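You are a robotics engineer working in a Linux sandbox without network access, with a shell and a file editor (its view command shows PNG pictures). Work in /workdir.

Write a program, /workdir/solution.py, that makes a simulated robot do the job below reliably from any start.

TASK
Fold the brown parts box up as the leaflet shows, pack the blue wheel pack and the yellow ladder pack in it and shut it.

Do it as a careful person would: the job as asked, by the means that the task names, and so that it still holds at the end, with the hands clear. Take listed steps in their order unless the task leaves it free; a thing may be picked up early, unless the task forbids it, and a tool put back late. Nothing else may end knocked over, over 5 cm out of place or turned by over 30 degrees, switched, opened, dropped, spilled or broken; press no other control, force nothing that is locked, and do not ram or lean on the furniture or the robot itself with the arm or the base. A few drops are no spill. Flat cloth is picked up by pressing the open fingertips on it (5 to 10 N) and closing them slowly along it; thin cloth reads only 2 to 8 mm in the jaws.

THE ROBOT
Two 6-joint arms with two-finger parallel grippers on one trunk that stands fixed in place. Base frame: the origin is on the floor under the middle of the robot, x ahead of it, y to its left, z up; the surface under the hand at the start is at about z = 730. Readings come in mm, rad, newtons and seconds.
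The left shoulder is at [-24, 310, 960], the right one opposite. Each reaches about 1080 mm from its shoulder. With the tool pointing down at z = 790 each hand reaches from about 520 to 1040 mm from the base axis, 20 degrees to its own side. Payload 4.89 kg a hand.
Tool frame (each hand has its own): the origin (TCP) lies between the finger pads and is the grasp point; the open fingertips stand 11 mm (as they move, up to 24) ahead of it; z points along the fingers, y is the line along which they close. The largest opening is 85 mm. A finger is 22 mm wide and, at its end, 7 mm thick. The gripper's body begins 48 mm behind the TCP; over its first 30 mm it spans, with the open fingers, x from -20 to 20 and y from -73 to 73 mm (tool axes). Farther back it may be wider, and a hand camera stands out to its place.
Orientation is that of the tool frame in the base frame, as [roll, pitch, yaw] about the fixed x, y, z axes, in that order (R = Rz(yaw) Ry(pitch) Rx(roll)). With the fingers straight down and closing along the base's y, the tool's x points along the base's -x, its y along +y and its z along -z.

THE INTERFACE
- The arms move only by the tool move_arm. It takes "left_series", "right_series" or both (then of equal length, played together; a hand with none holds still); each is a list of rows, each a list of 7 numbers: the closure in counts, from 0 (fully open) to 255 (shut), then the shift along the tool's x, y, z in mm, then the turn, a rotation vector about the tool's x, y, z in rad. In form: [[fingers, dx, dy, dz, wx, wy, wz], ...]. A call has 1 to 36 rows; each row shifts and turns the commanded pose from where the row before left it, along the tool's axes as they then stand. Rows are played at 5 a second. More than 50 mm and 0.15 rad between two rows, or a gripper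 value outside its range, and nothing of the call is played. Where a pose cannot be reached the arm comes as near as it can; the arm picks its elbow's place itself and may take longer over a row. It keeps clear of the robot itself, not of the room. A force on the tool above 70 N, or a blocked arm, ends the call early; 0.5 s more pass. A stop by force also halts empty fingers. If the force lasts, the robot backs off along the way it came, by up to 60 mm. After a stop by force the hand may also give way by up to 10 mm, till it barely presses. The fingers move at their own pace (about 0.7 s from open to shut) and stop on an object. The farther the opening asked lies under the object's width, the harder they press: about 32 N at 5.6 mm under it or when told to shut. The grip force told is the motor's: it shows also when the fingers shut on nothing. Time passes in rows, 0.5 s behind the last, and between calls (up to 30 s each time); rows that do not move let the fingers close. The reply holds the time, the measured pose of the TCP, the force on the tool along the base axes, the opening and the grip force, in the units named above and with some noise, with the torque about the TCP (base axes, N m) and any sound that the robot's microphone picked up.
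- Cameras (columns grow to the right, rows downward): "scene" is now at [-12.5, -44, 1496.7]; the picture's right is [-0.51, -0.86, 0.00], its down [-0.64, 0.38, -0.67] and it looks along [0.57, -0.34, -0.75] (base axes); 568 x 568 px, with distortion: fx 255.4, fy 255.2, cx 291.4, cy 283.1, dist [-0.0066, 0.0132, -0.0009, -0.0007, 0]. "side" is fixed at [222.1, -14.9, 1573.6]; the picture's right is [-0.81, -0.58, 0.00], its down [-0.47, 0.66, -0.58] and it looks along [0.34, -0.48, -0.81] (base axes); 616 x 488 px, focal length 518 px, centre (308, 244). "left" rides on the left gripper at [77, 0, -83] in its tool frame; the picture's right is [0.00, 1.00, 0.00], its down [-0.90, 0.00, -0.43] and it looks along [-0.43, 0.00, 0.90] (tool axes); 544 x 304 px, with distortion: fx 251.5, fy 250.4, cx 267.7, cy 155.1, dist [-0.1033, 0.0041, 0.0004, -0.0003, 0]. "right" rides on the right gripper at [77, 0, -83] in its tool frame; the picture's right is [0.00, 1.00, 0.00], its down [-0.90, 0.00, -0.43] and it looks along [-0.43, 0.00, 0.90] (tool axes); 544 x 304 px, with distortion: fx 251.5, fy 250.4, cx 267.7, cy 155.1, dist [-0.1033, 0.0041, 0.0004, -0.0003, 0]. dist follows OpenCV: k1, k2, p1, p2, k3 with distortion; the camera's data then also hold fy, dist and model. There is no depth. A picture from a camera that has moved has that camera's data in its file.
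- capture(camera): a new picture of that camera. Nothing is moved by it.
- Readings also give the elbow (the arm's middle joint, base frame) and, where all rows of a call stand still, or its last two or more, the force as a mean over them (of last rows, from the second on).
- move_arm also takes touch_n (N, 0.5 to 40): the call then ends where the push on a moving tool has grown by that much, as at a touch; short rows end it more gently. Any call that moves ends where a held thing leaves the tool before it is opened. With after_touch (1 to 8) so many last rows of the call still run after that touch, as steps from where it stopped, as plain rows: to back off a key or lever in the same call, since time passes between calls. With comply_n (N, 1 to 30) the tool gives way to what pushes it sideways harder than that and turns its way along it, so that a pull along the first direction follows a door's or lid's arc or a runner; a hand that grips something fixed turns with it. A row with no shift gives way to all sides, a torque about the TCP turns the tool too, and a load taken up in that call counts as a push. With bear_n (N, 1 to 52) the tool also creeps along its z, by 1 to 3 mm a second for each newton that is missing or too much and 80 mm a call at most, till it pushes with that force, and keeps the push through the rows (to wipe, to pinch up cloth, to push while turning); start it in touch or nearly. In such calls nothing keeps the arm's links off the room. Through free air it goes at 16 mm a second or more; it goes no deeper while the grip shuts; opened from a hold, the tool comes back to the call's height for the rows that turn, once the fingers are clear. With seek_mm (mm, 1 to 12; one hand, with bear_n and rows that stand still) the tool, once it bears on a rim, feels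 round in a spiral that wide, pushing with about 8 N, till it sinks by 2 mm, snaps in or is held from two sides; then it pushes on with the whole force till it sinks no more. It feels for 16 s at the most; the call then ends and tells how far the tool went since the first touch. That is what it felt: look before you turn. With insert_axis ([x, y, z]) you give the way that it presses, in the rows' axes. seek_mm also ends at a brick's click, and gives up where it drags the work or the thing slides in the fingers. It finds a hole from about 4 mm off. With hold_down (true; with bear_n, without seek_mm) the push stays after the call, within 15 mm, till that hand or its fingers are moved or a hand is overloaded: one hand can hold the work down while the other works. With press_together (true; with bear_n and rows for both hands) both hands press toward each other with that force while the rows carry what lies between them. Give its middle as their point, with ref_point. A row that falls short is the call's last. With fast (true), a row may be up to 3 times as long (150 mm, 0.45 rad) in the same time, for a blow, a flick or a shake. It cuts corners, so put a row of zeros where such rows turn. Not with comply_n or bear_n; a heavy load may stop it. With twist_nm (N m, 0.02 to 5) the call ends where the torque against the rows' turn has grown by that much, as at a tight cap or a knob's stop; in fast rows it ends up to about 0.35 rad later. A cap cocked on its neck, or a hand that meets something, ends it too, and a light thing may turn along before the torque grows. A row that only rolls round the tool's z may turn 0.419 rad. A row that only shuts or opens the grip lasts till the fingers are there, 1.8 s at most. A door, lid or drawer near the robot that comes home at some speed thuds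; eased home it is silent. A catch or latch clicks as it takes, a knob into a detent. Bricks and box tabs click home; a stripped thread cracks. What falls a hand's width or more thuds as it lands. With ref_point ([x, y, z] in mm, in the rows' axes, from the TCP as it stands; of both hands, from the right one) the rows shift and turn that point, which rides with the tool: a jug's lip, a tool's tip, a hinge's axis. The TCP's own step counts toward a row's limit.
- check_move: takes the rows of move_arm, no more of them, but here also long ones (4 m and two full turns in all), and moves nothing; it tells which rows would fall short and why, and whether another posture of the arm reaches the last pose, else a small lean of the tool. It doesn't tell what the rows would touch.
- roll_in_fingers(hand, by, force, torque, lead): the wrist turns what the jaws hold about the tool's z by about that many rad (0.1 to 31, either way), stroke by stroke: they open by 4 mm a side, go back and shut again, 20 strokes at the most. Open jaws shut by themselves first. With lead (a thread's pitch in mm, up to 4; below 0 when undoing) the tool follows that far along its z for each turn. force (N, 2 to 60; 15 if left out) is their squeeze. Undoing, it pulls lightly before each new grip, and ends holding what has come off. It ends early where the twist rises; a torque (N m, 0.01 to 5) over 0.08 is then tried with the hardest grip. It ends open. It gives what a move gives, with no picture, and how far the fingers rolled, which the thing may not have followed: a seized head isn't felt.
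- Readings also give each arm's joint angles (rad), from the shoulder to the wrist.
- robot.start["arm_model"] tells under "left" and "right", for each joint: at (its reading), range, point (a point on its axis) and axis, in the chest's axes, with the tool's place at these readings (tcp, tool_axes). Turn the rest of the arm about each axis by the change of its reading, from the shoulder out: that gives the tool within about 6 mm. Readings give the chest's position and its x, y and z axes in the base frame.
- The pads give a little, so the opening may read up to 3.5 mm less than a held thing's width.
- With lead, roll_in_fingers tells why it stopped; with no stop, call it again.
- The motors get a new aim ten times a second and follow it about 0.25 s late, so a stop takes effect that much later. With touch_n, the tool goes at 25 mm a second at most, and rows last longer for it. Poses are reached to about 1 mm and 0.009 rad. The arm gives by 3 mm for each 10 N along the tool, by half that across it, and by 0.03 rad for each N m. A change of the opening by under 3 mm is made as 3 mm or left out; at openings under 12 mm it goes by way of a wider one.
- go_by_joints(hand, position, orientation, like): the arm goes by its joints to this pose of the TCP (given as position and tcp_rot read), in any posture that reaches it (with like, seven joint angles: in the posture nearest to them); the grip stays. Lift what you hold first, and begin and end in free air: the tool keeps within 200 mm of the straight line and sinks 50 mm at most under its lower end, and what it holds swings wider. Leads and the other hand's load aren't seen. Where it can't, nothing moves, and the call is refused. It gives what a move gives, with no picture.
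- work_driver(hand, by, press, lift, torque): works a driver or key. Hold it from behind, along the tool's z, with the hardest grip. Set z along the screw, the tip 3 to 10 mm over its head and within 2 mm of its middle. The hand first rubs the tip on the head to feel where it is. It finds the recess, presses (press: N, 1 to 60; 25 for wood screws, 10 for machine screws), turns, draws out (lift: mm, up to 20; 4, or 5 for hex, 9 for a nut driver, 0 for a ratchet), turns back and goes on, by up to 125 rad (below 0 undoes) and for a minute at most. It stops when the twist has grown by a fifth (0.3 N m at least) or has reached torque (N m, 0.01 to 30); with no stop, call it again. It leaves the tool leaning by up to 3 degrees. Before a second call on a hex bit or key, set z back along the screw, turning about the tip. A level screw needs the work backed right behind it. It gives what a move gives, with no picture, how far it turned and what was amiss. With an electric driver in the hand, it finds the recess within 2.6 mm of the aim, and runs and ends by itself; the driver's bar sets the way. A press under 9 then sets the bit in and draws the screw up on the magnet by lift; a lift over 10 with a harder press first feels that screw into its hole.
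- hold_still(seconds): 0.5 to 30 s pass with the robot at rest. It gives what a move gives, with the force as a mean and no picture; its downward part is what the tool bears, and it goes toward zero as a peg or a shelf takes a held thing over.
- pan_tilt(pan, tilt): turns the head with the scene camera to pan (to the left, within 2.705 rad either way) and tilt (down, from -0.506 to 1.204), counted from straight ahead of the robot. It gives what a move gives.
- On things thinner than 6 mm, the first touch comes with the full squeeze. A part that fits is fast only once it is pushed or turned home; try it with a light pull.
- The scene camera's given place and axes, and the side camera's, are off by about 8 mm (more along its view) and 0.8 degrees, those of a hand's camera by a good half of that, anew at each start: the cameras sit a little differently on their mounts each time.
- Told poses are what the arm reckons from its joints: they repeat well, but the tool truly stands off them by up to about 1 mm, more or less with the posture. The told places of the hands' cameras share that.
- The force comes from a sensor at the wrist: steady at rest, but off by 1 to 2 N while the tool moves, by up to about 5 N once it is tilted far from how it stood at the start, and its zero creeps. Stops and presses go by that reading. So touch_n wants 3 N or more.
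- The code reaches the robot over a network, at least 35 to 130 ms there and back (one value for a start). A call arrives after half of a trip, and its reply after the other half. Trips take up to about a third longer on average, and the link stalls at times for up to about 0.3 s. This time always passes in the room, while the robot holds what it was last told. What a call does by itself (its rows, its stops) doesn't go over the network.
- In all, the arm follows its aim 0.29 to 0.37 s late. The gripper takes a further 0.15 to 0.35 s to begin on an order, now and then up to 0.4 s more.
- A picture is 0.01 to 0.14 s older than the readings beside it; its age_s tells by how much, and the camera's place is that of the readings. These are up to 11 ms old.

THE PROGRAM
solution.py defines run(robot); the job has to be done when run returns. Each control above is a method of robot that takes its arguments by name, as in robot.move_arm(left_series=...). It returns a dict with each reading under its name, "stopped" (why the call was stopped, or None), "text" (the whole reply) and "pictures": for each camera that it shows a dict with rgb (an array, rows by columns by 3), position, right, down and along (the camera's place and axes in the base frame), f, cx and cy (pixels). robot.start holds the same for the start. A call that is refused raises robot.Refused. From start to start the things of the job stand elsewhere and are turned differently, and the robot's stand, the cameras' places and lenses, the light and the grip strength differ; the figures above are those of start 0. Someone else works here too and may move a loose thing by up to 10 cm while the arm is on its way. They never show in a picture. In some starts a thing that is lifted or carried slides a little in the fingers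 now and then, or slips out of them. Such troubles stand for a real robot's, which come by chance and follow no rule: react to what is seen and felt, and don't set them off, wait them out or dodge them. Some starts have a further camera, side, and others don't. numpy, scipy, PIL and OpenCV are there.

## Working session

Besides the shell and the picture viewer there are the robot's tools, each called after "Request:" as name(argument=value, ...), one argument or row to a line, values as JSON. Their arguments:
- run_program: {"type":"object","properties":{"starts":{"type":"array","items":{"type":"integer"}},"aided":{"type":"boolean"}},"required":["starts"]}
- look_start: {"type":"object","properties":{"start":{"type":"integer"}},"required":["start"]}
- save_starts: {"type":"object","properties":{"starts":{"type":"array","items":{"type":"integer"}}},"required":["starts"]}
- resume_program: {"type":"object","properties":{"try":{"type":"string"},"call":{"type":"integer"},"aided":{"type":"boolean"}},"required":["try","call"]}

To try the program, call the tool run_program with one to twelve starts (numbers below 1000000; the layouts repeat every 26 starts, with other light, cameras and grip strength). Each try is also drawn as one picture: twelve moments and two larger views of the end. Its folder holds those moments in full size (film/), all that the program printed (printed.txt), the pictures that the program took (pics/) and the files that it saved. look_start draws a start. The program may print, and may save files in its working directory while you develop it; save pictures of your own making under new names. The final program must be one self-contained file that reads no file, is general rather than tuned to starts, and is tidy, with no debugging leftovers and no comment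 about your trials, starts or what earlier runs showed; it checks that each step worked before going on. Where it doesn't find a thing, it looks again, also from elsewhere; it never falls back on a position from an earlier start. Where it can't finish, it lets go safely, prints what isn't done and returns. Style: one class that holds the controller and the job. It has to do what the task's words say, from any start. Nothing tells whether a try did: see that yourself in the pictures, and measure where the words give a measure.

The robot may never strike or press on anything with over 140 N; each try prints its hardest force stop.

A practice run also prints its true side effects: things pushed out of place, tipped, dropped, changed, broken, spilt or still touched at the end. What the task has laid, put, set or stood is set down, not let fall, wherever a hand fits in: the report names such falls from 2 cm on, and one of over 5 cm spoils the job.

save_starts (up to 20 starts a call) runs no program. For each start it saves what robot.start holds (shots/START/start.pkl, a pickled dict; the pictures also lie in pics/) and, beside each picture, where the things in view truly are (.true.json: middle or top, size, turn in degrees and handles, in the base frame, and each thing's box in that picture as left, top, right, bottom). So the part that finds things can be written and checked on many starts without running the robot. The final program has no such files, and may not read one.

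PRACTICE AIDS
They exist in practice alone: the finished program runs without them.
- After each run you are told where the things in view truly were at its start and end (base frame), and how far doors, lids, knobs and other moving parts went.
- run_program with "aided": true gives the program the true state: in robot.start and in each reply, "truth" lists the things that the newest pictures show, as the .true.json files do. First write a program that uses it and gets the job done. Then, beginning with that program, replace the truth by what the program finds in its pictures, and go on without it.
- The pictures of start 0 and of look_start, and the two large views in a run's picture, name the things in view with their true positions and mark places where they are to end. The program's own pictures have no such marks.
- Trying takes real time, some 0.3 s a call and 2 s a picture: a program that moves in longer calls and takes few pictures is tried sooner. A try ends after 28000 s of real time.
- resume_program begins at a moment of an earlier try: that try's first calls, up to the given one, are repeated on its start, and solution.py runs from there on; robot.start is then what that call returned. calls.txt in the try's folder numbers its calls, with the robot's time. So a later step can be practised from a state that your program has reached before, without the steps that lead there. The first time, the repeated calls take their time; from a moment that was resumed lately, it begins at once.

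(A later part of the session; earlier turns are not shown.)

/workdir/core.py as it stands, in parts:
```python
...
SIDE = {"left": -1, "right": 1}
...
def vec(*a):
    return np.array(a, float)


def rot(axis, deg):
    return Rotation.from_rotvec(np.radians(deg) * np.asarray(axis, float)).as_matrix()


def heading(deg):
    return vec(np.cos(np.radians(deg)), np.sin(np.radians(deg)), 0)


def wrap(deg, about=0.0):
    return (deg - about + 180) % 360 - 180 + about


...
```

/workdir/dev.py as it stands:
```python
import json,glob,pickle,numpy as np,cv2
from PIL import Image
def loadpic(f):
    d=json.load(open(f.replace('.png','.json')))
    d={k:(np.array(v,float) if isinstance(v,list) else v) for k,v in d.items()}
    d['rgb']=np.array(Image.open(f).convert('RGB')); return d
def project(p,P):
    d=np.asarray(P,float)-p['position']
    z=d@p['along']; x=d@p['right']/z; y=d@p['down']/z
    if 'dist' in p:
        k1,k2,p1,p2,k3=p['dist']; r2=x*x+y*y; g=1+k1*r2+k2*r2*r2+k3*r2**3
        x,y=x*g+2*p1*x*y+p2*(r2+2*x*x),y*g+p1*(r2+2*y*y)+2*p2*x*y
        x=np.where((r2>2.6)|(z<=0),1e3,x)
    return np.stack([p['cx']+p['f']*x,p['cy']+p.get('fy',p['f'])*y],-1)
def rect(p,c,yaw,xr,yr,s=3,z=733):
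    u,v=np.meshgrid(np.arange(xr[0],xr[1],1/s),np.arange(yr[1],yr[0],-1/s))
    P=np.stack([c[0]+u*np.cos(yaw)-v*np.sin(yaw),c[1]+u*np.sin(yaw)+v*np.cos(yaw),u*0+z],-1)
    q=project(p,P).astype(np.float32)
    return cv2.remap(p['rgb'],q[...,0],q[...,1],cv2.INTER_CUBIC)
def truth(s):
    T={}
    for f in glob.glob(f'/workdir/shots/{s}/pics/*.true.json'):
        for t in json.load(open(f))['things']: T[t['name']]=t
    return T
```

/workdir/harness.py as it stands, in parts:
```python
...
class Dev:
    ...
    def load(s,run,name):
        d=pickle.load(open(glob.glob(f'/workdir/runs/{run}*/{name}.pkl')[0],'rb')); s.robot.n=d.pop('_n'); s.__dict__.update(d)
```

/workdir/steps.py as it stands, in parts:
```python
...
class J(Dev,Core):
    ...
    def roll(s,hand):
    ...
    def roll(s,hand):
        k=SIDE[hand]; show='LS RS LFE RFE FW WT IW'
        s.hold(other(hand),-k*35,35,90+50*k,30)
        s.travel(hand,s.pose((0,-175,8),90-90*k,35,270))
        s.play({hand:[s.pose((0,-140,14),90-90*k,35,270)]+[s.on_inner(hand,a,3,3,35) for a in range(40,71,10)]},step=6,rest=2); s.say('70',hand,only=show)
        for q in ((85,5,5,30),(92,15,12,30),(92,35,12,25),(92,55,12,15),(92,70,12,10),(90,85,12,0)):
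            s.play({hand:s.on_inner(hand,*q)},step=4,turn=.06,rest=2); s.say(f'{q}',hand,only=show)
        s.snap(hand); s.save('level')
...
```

View /workdir/m.png

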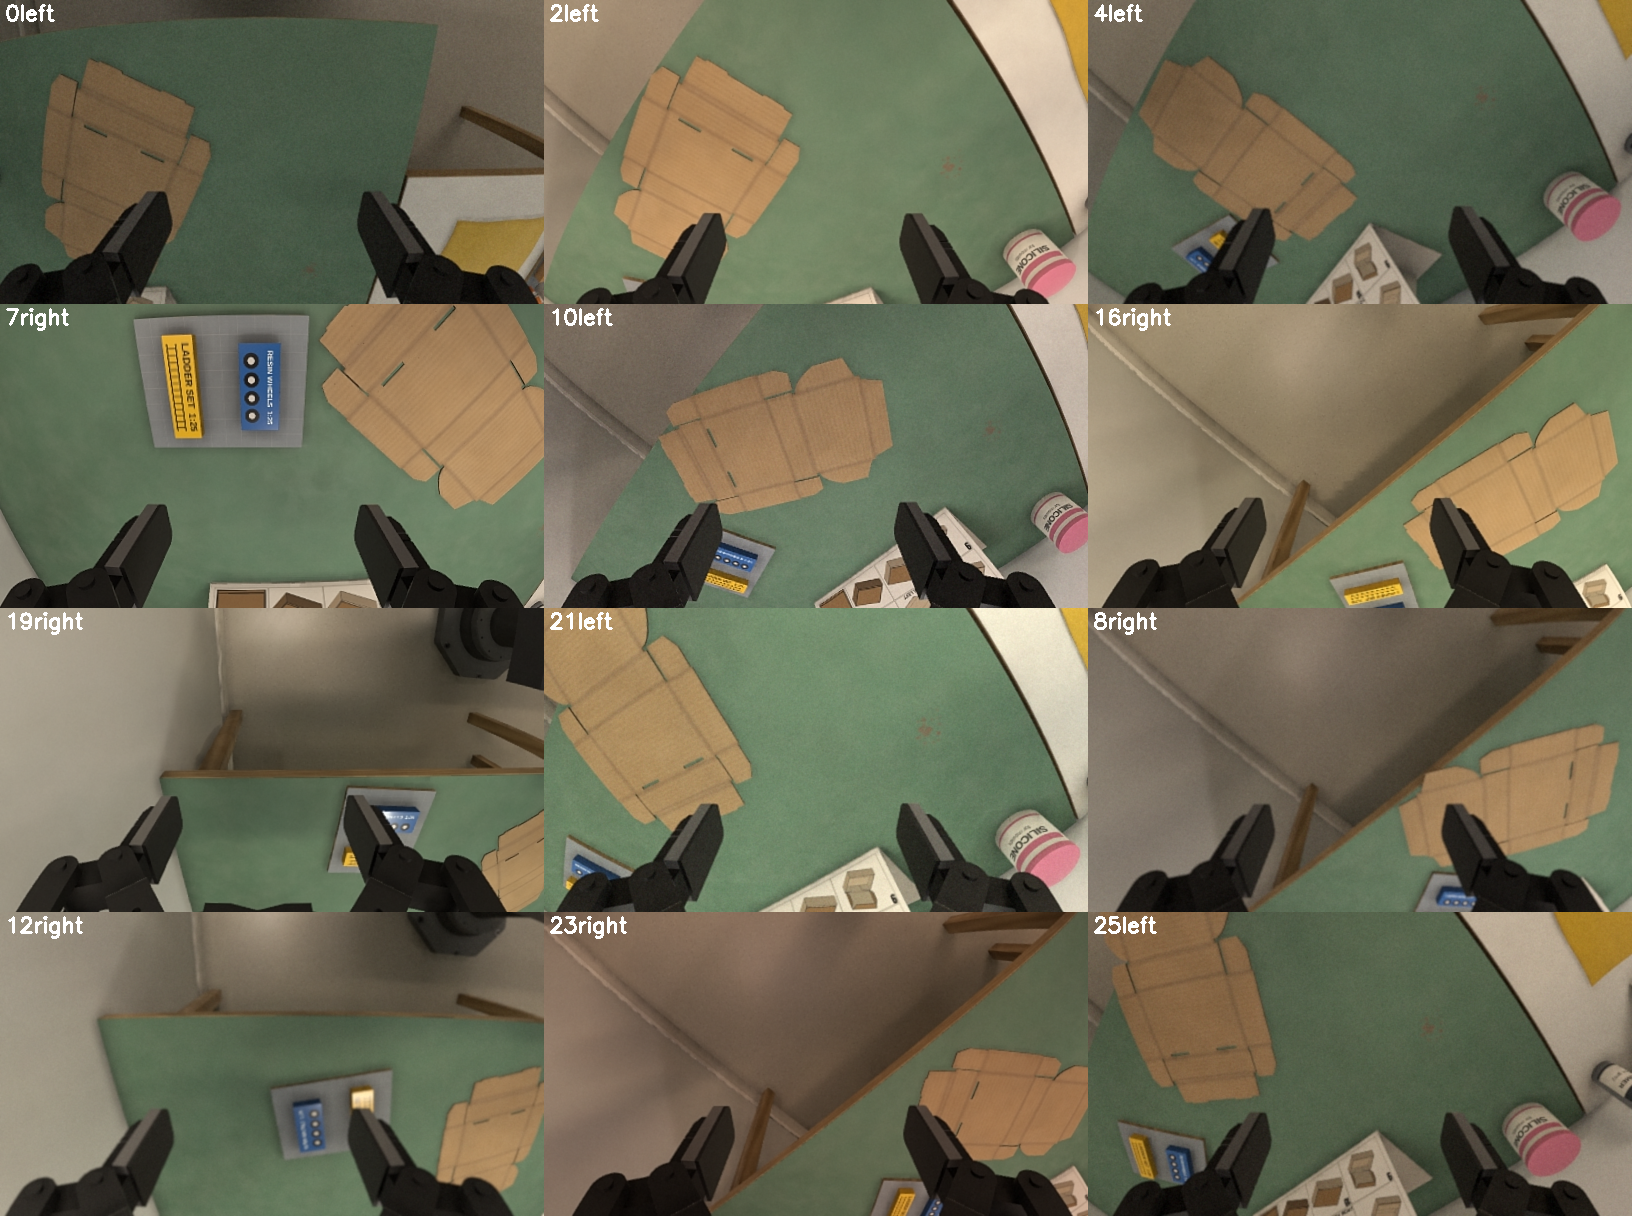

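```bash
cd /workdir && cat > see.py <<'E'
import cv2
import numpy as np
from scipy.optimize import least_squares
from scipy.spatial.transform import Rotation
from core import *

CARD = 3.0


def across(*half):
    return [*half, *[(-x, y) for x, y in half]]


# Panels of the flat blank in the box's frame (origin: middle of the floor, y toward the lid):
# the panel it hangs on, a point of its crease, the heading it points to, its outline.
PANELS = {
    "floor": (None, (0, 61.5), 270, across((81.5, -61.5), (81.5, 61.5))),
    "front wall": ("floor", (0, -61.5), 270, across((82, -61.5), (82, -104.6))),
    "wall top": ("front wall", (0, -104.6), 270, across((80, -104.6), (80, -111.4))),
    "inner wall": ("wall top", (0, -111.4), 270, across((79, -111.4), (76, -151))),
    "back wall": ("floor", (0, 61.5), 90, across((82, 61.5), (82, 104.9))),
    "lid": ("back wall", (0, 104.9), 90, across((77.5, 104.9), (77.5, 217.6))),
    "flap": ("lid", (0, 217.6), 90, across((71, 217.6), (60, 253))),
}
for _hand, _k in SIDE.items():
    for _name, _parent, (_x, _y), _out, _outline in (
            (" side", "floor", (81.5, 0), 90 - 90 * _k, ((81.5, -58.3), (125, -58.3), (125, 58.3), (81.5, 58.3))),
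            (" front ear", _hand + " side", (100, -58.3), 270, ((85, -58.3), (123, -58.3), (123, -93), (114, -113), (85, -113))),
            (" back ear", _hand + " side", (100, 58.3), 90, ((85, 58.3), (123, 58.3), (123, 90), (113, 109), (85, 109))),
            (" wing", "lid", (77.5, 175), 90 - 90 * _k, ((77.5, 110), (95, 120), (106, 133), (112, 150), (112, 199), (77.5, 211))),
            (" tab", "inner wall", (45, -151), 270, ((28, -151), (62, -151), (61, -154), (29, -154)))):
        PANELS[_hand + _name] = _parent, (_k * _x, _y), _out, [(_k * x, y) for x, y in _outline]
PACKS = {"blue": vec(100, 46, 17), "yellow": vec(120, 34, 17)}


def prism(outline, height):
    return np.array([(x, y, z) for z in (0, height) for x, y in outline], float)


def box_shape(box):
    frames, solids = {None: (rot(Z, box["yaw"]), vec(box["x"], box["y"], box["z"]))}, []
    for name, (parent, crease, out, outline) in PANELS.items():
        angle = box.get(name, 0)
        if name == "back wall":
            angle += box.get("floor", 0)
        (r, p), turn, crease = frames[parent], rot(heading(out - 90), angle), vec(*crease, CARD / 2)
        r, p = frames[name] = r @ turn, p + r @ (crease - turn @ crease)
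        solids.append(p + prism(outline, CARD) @ r.T)
    return solids


def pack_shape(pack):
    length, width, height = PACKS[pack["colour"]]
    corners = prism(across((length / 2, width / 2), (length / 2, -width / 2)), height) - Z * height / 2
    return [vec(pack["x"], pack["y"], pack["z"]) + corners @ (rot(Z, pack["yaw"]) @ rot(Y, pack.get("pitch", 0))).T]


def grown(mask, size):
    return cv2.dilate(mask.astype(np.uint8), np.ones((size, size), np.uint8)) > 0


def shrunk(mask, size):
    return ~grown(~mask, size)


def read_picture(camera, picture):
    lens = np.array([[picture["f"], 0, picture["cx"]], [0, picture.get("fy", picture["f"]), picture["cy"]], [0, 0, 1]])
    rgb = cv2.undistort(np.asarray(picture["rgb"], np.float32), lens, np.array(picture.get("dist", np.zeros(5)), float))
    logs = np.log(cv2.GaussianBlur(rgb, (0, 0), 0.8) + 4)
    red, yellow, lit = logs[..., 0] - logs[..., 1], logs[..., 1] - logs[..., 2], logs.max(2) > np.log(34)
    green = lit & (yellow - red > 0.25) & (red < -0.04) & (yellow > 0.05)
    cast = (np.median(red[green]), np.median(yellow[green])) if green.mean() > 0.02 else (-0.16, 0.24)
    red, yellow = red - cast[0], yellow - cast[1]
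    return {"camera": camera, "lens": lens, "position": np.array(picture["position"], float),
            "axes": np.array([picture["right"], picture["down"], picture["along"]], float).T,
            "table": lit & (abs(red) < 0.12) & (abs(yellow) < 0.13),
            "card": lit & (abs(red - 0.41) < 0.13) & (abs(yellow - 0.14) < 0.14),
            "blue": lit & (yellow < -0.33) & (red < 0.14),
            "yellow": lit & (yellow > 0.42) & (red > 0.22),
            "reddish": red > 0.205, "lit": lit, "rgb": rgb}


def project(view, points, mount=np.zeros(6)):
    seen = ((points - view["position"]) @ view["axes"] - mount[:3]) @ Rotation.from_rotvec(np.radians(mount[3:])).as_matrix()
    seen[..., 2] = np.maximum(seen[..., 2], 5)
    return ((seen / seen[..., 2:]) @ view["lens"].T)[..., :2]


def border(mask, valid):
    points = []
    for dy, dx in ((0, 1), (1, 0)):
        v, u = np.nonzero((mask[dy:, dx:] != mask[:len(mask) - dy, :mask.shape[1] - dx]) & valid[dy:, dx:])
        points.append(np.c_[u + dx / 2, v + dy / 2])
    return np.vstack(points)


def evidence(view, colour):
    """Per pixel +1 for the thing and -1 against it, and the points of its outline."""
    if colour == "card":
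        valid = grown(shrunk(view["card"], 3), 9) & grown(shrunk(view["table"], 3), 9) & shrunk(view["lit"], 3)
        return view["card"].astype(np.float32) - view["table"], border(view["reddish"], valid)


def outlines(view, solids, mount):
    pixels = np.split(project(view, np.vstack(solids), mount), np.cumsum([len(s) for s in solids])[:-1])
    return [p[cv2.convexHull(p.astype(np.float32), returnPoints=False)[:, 0]] for p in pixels]


def drawn(hulls, shape):
    mask = np.zeros(shape, np.uint8)
    for hull in hulls:
        cv2.fillConvexPoly(mask, np.round(hull.clip(-3000, 3000) * 16).astype(np.int32), 1, shift=4)
    return mask


def outside(points, hulls):
    """Signed distance of the points from the union of convex outlines."""
    distances = []
    for hull in hulls:
        edge = np.roll(hull, -1, 0) - hull
        normal = edge[:, ::-1] * (1, -1) / np.maximum(np.hypot(*edge.T), 1e-9)[:, None]
        distances.append((points @ normal.T - (hull * normal).sum(1)).max(1))
    return np.min(distances, 0)


CELL = 5.0
GRID = np.stack(np.meshgrid(np.arange(100, 1400, CELL), np.arange(-1100, 900, CELL)), -1)


def from_above(view, colour, z):
    pixels = project(view, np.dstack([GRID, np.full(GRID.shape[:2], z)])).astype(np.float32)
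    return cv2.remap(view[colour].astype(np.float32), pixels[..., 0], pixels[..., 1], cv2.INTER_LINEAR)


def best_match(votes, shape, state, reach, turns):
    n, best = int(reach / CELL), (-np.inf, state)
    votes = cv2.copyMakeBorder(votes.astype(np.float32), n, n, n, n, cv2.BORDER_CONSTANT)
    for yaw in turns:
        solids = shape({**state, "x": 0, "y": 0, "yaw": yaw})
        mask = drawn([cv2.convexHull((s[:, :2] / CELL + n).astype(np.float32))[:, 0] for s in solids], (2 * n + 1,) * 2)
        score = cv2.matchTemplate(votes, (2.0 * mask - grown(mask, 9)).astype(np.float32), cv2.TM_CCORR) / mask.sum()
        at = np.unravel_index(score.argmax(), score.shape)
        if score[at] > best[0]:
            best = score[at], {**state, "x": GRID[at][0], "y": GRID[at][1], "yaw": yaw}
    return best


def fit(shape, state, colour, views, mounts, free, scan={}):
    clues = [evidence(view, colour) for view in views]
    start = dict(state)

    def hulls(trial):
        solids = shape(trial)
        return [outlines(view, solids, mounts[view["camera"]]) for view in views]

    def overlap(trial):
        return sum(float((votes * drawn(h, votes.shape)).sum()) for (votes, _), h in zip(clues, hulls(trial))) - 0.3 * sum(abs(trial[k] - start[k]) for k in scan)

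    for size in (8, 4, 2, 1, 0.5):
        if size in (2, 1):
            for key, angles in scan.items():
                state = max([state] + [{**state, key: a} for a in angles], key=overlap)
        best = overlap(state)
        for _ in range(8):
            before = best
            for key in free:
                for sign in (1, -1):
                    trial = {**state, key: state[key] + sign * size * free[key]}
                    if (size <= 2 or key in ("x", "y", "yaw")) and (score := overlap(trial)) > best:
                        state, best = trial, score
                        break
            if best == before:
                break
    edges = [points[abs(outside(points, h)) < 6] if len(points) else points for (_, points), h in zip(clues, hulls(state))]

    def moved(change):
        return {**state, **{key: state[key] + step * c for (key, step), c in zip(free.items(), change)}}

    def misfit(change):
        return np.concatenate([outside(points, h) for points, h in zip(edges, hulls(moved(change)))] + [0.3 * change])

    result = least_squares(misfit, np.zeros(len(free)), loss="cauchy", f_scale=0.7, xtol=1e-3, ftol=1e-4, max_nfev=20)
    return moved(result.x), (abs(result.fun) < 1.2).sum(), len(result.fun)
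E
cat > t.py <<'E'
from see import *
import dev,pickle,time
M={c:np.zeros(6) for c in('scene','side','left','right')}; ims=[]
for s in range(26):
    st=pickle.load(open(f'shots/{s}/start.pkl','rb')); b=dev.truth(s)['brown parts box']; t=time.time()
    V=[read_picture(c,p) for c,p in st['pictures'].items() if c!='side']
    card=np.max([from_above(v,'card',733) for v in V],0); table=np.max([from_above(v,'table',730) for v in V],0)
    votes=sum(from_above(v,'card',733)-from_above(v,'table',730) for v in V[:3]).clip(-1,1)
    sc,B=best_match(votes,box_shape,dict(z=730.),280,range(0,360,6)); t1=time.time()
    o=f"{s} {sc:.2f} {B['x']-b['centre'][0]:.0f} {B['y']-b['centre'][1]:.0f} {wrap(B['yaw']-b['yaw']):.0f} z{b['centre'][2]}"
    for v in V:
        F,n,m=fit(box_shape,B,'card',[v],M,dict(x=2,y=2,yaw=1))
        o+=f" | {v['camera']} {F['x']-b['centre'][0]:.0f} {F['y']-b['centre'][1]:.0f} {wrap(F['yaw']-b['yaw']):.1f} {n}/{m}"
    print(o,'%.1f %.1f'%(t1-t,time.time()-t1))
    ims.append(cv2.resize((np.dstack([card*0,table,card])*255).astype(np.uint8).transpose(1,0,2)[::-1,::-1],None,fx=.8,fy=.8))
ims+=[ims[0]*0]*4
cv2.imwrite('m.png',np.vstack([np.hstack(ims[i:i+5]) for i in range(0,30,5)]))
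E
python3 t.py
```

```text
0 1.23 -2 5 -3 z731.0 | scene -10 15 0.4 308/309 | right 3 -0 -0.2 660/813 | left -7 -4 -0.3 646/779 0.3 0.3
1 1.22 3 5 -3 z731.0 | scene 5 2 -0.1 298/304 | right 3 2 -0.6 339/342 | left 3 1 -0.5 801/859 0.2 0.2
2 1.22 2 1 -3 z731.0 | scene 1 2 -0.4 309/325 | right -0 -3 -0.1 709/841 | left 2 1 -0.4 785/814 0.2 0.2
3 1.27 2 1 -1 z731.0 | scene -0 8 -0.1 356/357 | right 2 1 -1.0 3/3 | left 2 -5 -0.4 612/711 0.2 0.2
4 1.24 1 7 1 z731.0 | scene -4 12 0.4 345/371 | right -0 1 -0.4 571/839 | left 5 4 0.4 785/890 0.2 0.2
5 1.15 -9 -2 3 z731.0 | scene -19 1 0.2 360/381 | right -5 -1 0.6 279/279 | left -9 2 -0.1 650/744 0.2 0.2
6 1.26 0 1 -2 z731.0 | scene 9 -5 -0.3 299/299 | right -3 2 -0.2 314/480 | left -5 3 -0.1 727/756 0.2 0.2
7 1.23 1 -6 2 z731.0 | scene -4 -10 0.4 288/299 | right -2 -4 -0.8 410/548 | left -2 -4 -0.2 620/655 0.2 0.2
8 1.05 -7 2 2 z731.0 | scene -41 12 -0.1 295/344 | right -1 -1 -0.4 369/584 | left -2 -4 -0.1 576/733 0.2 0.2
9 1.27 -3 5 0 z731.0 | scene -6 12 0.6 288/289 | right -1 5 0.2 468/513 | left -4 2 0.4 782/819 0.2 0.2
10 1.17 -1 -4 2 z731.0 | scene 10 -7 -0.6 315/342 | right -1 -2 -0.3 479/526 | left -7 -5 -0.1 690/789 0.2 0.2
11 1.22 0 6 3 z731.0 | scene -2 5 0.7 266/279 | right 0 3 0.2 330/333 | left 1 -2 -0.0 442/844 0.2 0.2
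12 1.22 9 7 0 z731.0 | scene 14 8 -0.5 304/311 | right -7 -6 0.3 208/211 | left 3 7 0.5 621/733 0.2 0.2
13 1.13 -6 -2 2 z731.0 | scene -2 13 0.8 275/303 | right -11 -10 -0.5 332/518 | left -1 -4 -0.6 580/586 0.2 0.2
14 1.30 7 -3 0 z731.0 | scene 3 -4 0.1 362/365 | right -17 -11 -0.8 17/17 | left 7 -1 -0.2 733/887 0.2 0.2
15 1.17 2 6 -3 z731.0 | scene 6 22 1.0 258/363 | right 7 -18 -0.4 372/544 | left -0 6 0.5 416/1035 0.2 0.3
16 1.28 -4 -4 0 z731.0 | scene -15 5 0.0 395/395 | right -1 -9 0.6 486/702 | left -5 -2 0.2 423/882 0.2 0.2
17 1.24 4 3 -2 z731.0 | scene 8 3 0.9 343/371 | right 5 5 0.0 571/582 | left -11 -1 -0.0 804/876 0.2 0.2
18 1.26 -3 -1 3 z731.0 | scene -9 -2 0.3 353/357 | right 1 -7 -0.5 518/680 | left -2 5 -0.3 614/647 0.2 0.2
19 1.21 10 2 0 z731.0 | scene 12 0 0.1 256/357 | right -18 -15 1.3 87/88 | left -5 -2 0.1 503/607 0.2 0.2
20 1.17 0 -5 2 z731.0 | scene -21 -10 -0.4 319/348 | right 7 -3 -0.5 346/522 | left 3 -3 -0.2 629/658 0.2 0.2
21 1.11 -7 -1 -1 z731.0 | scene -14 9 0.2 217/232 | right -5 -16 -0.1 283/356 | left -2 -0 0.5 510/650 0.2 0.2
22 1.24 2 -5 -1 z731.0 | scene 9 -14 0.4 230/230 | right -2 -7 -0.5 260/395 | left -1 -3 -0.4 645/708 0.2 0.2
23 1.26 0 1 -1 z731.0 | scene 1 1 -0.7 269/277 | right -4 -1 0.4 355/378 | left 2 -0 0.2 673/856 0.2 0.2
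24 1.24 4 -4 3 z731.0 | scene 7 -3 -0.6 341/341 | right -1 -2 -0.2 465/493 | left -5 -5 -0.2 770/1110 0.2 0.2
25 1.12 -2 6 -1 z731.0 | scene -6 17 0.9 257/277 | right -2 -1 -0.5 323/334 | left 0 0 -0.0 579/590 0.2 0.2
```

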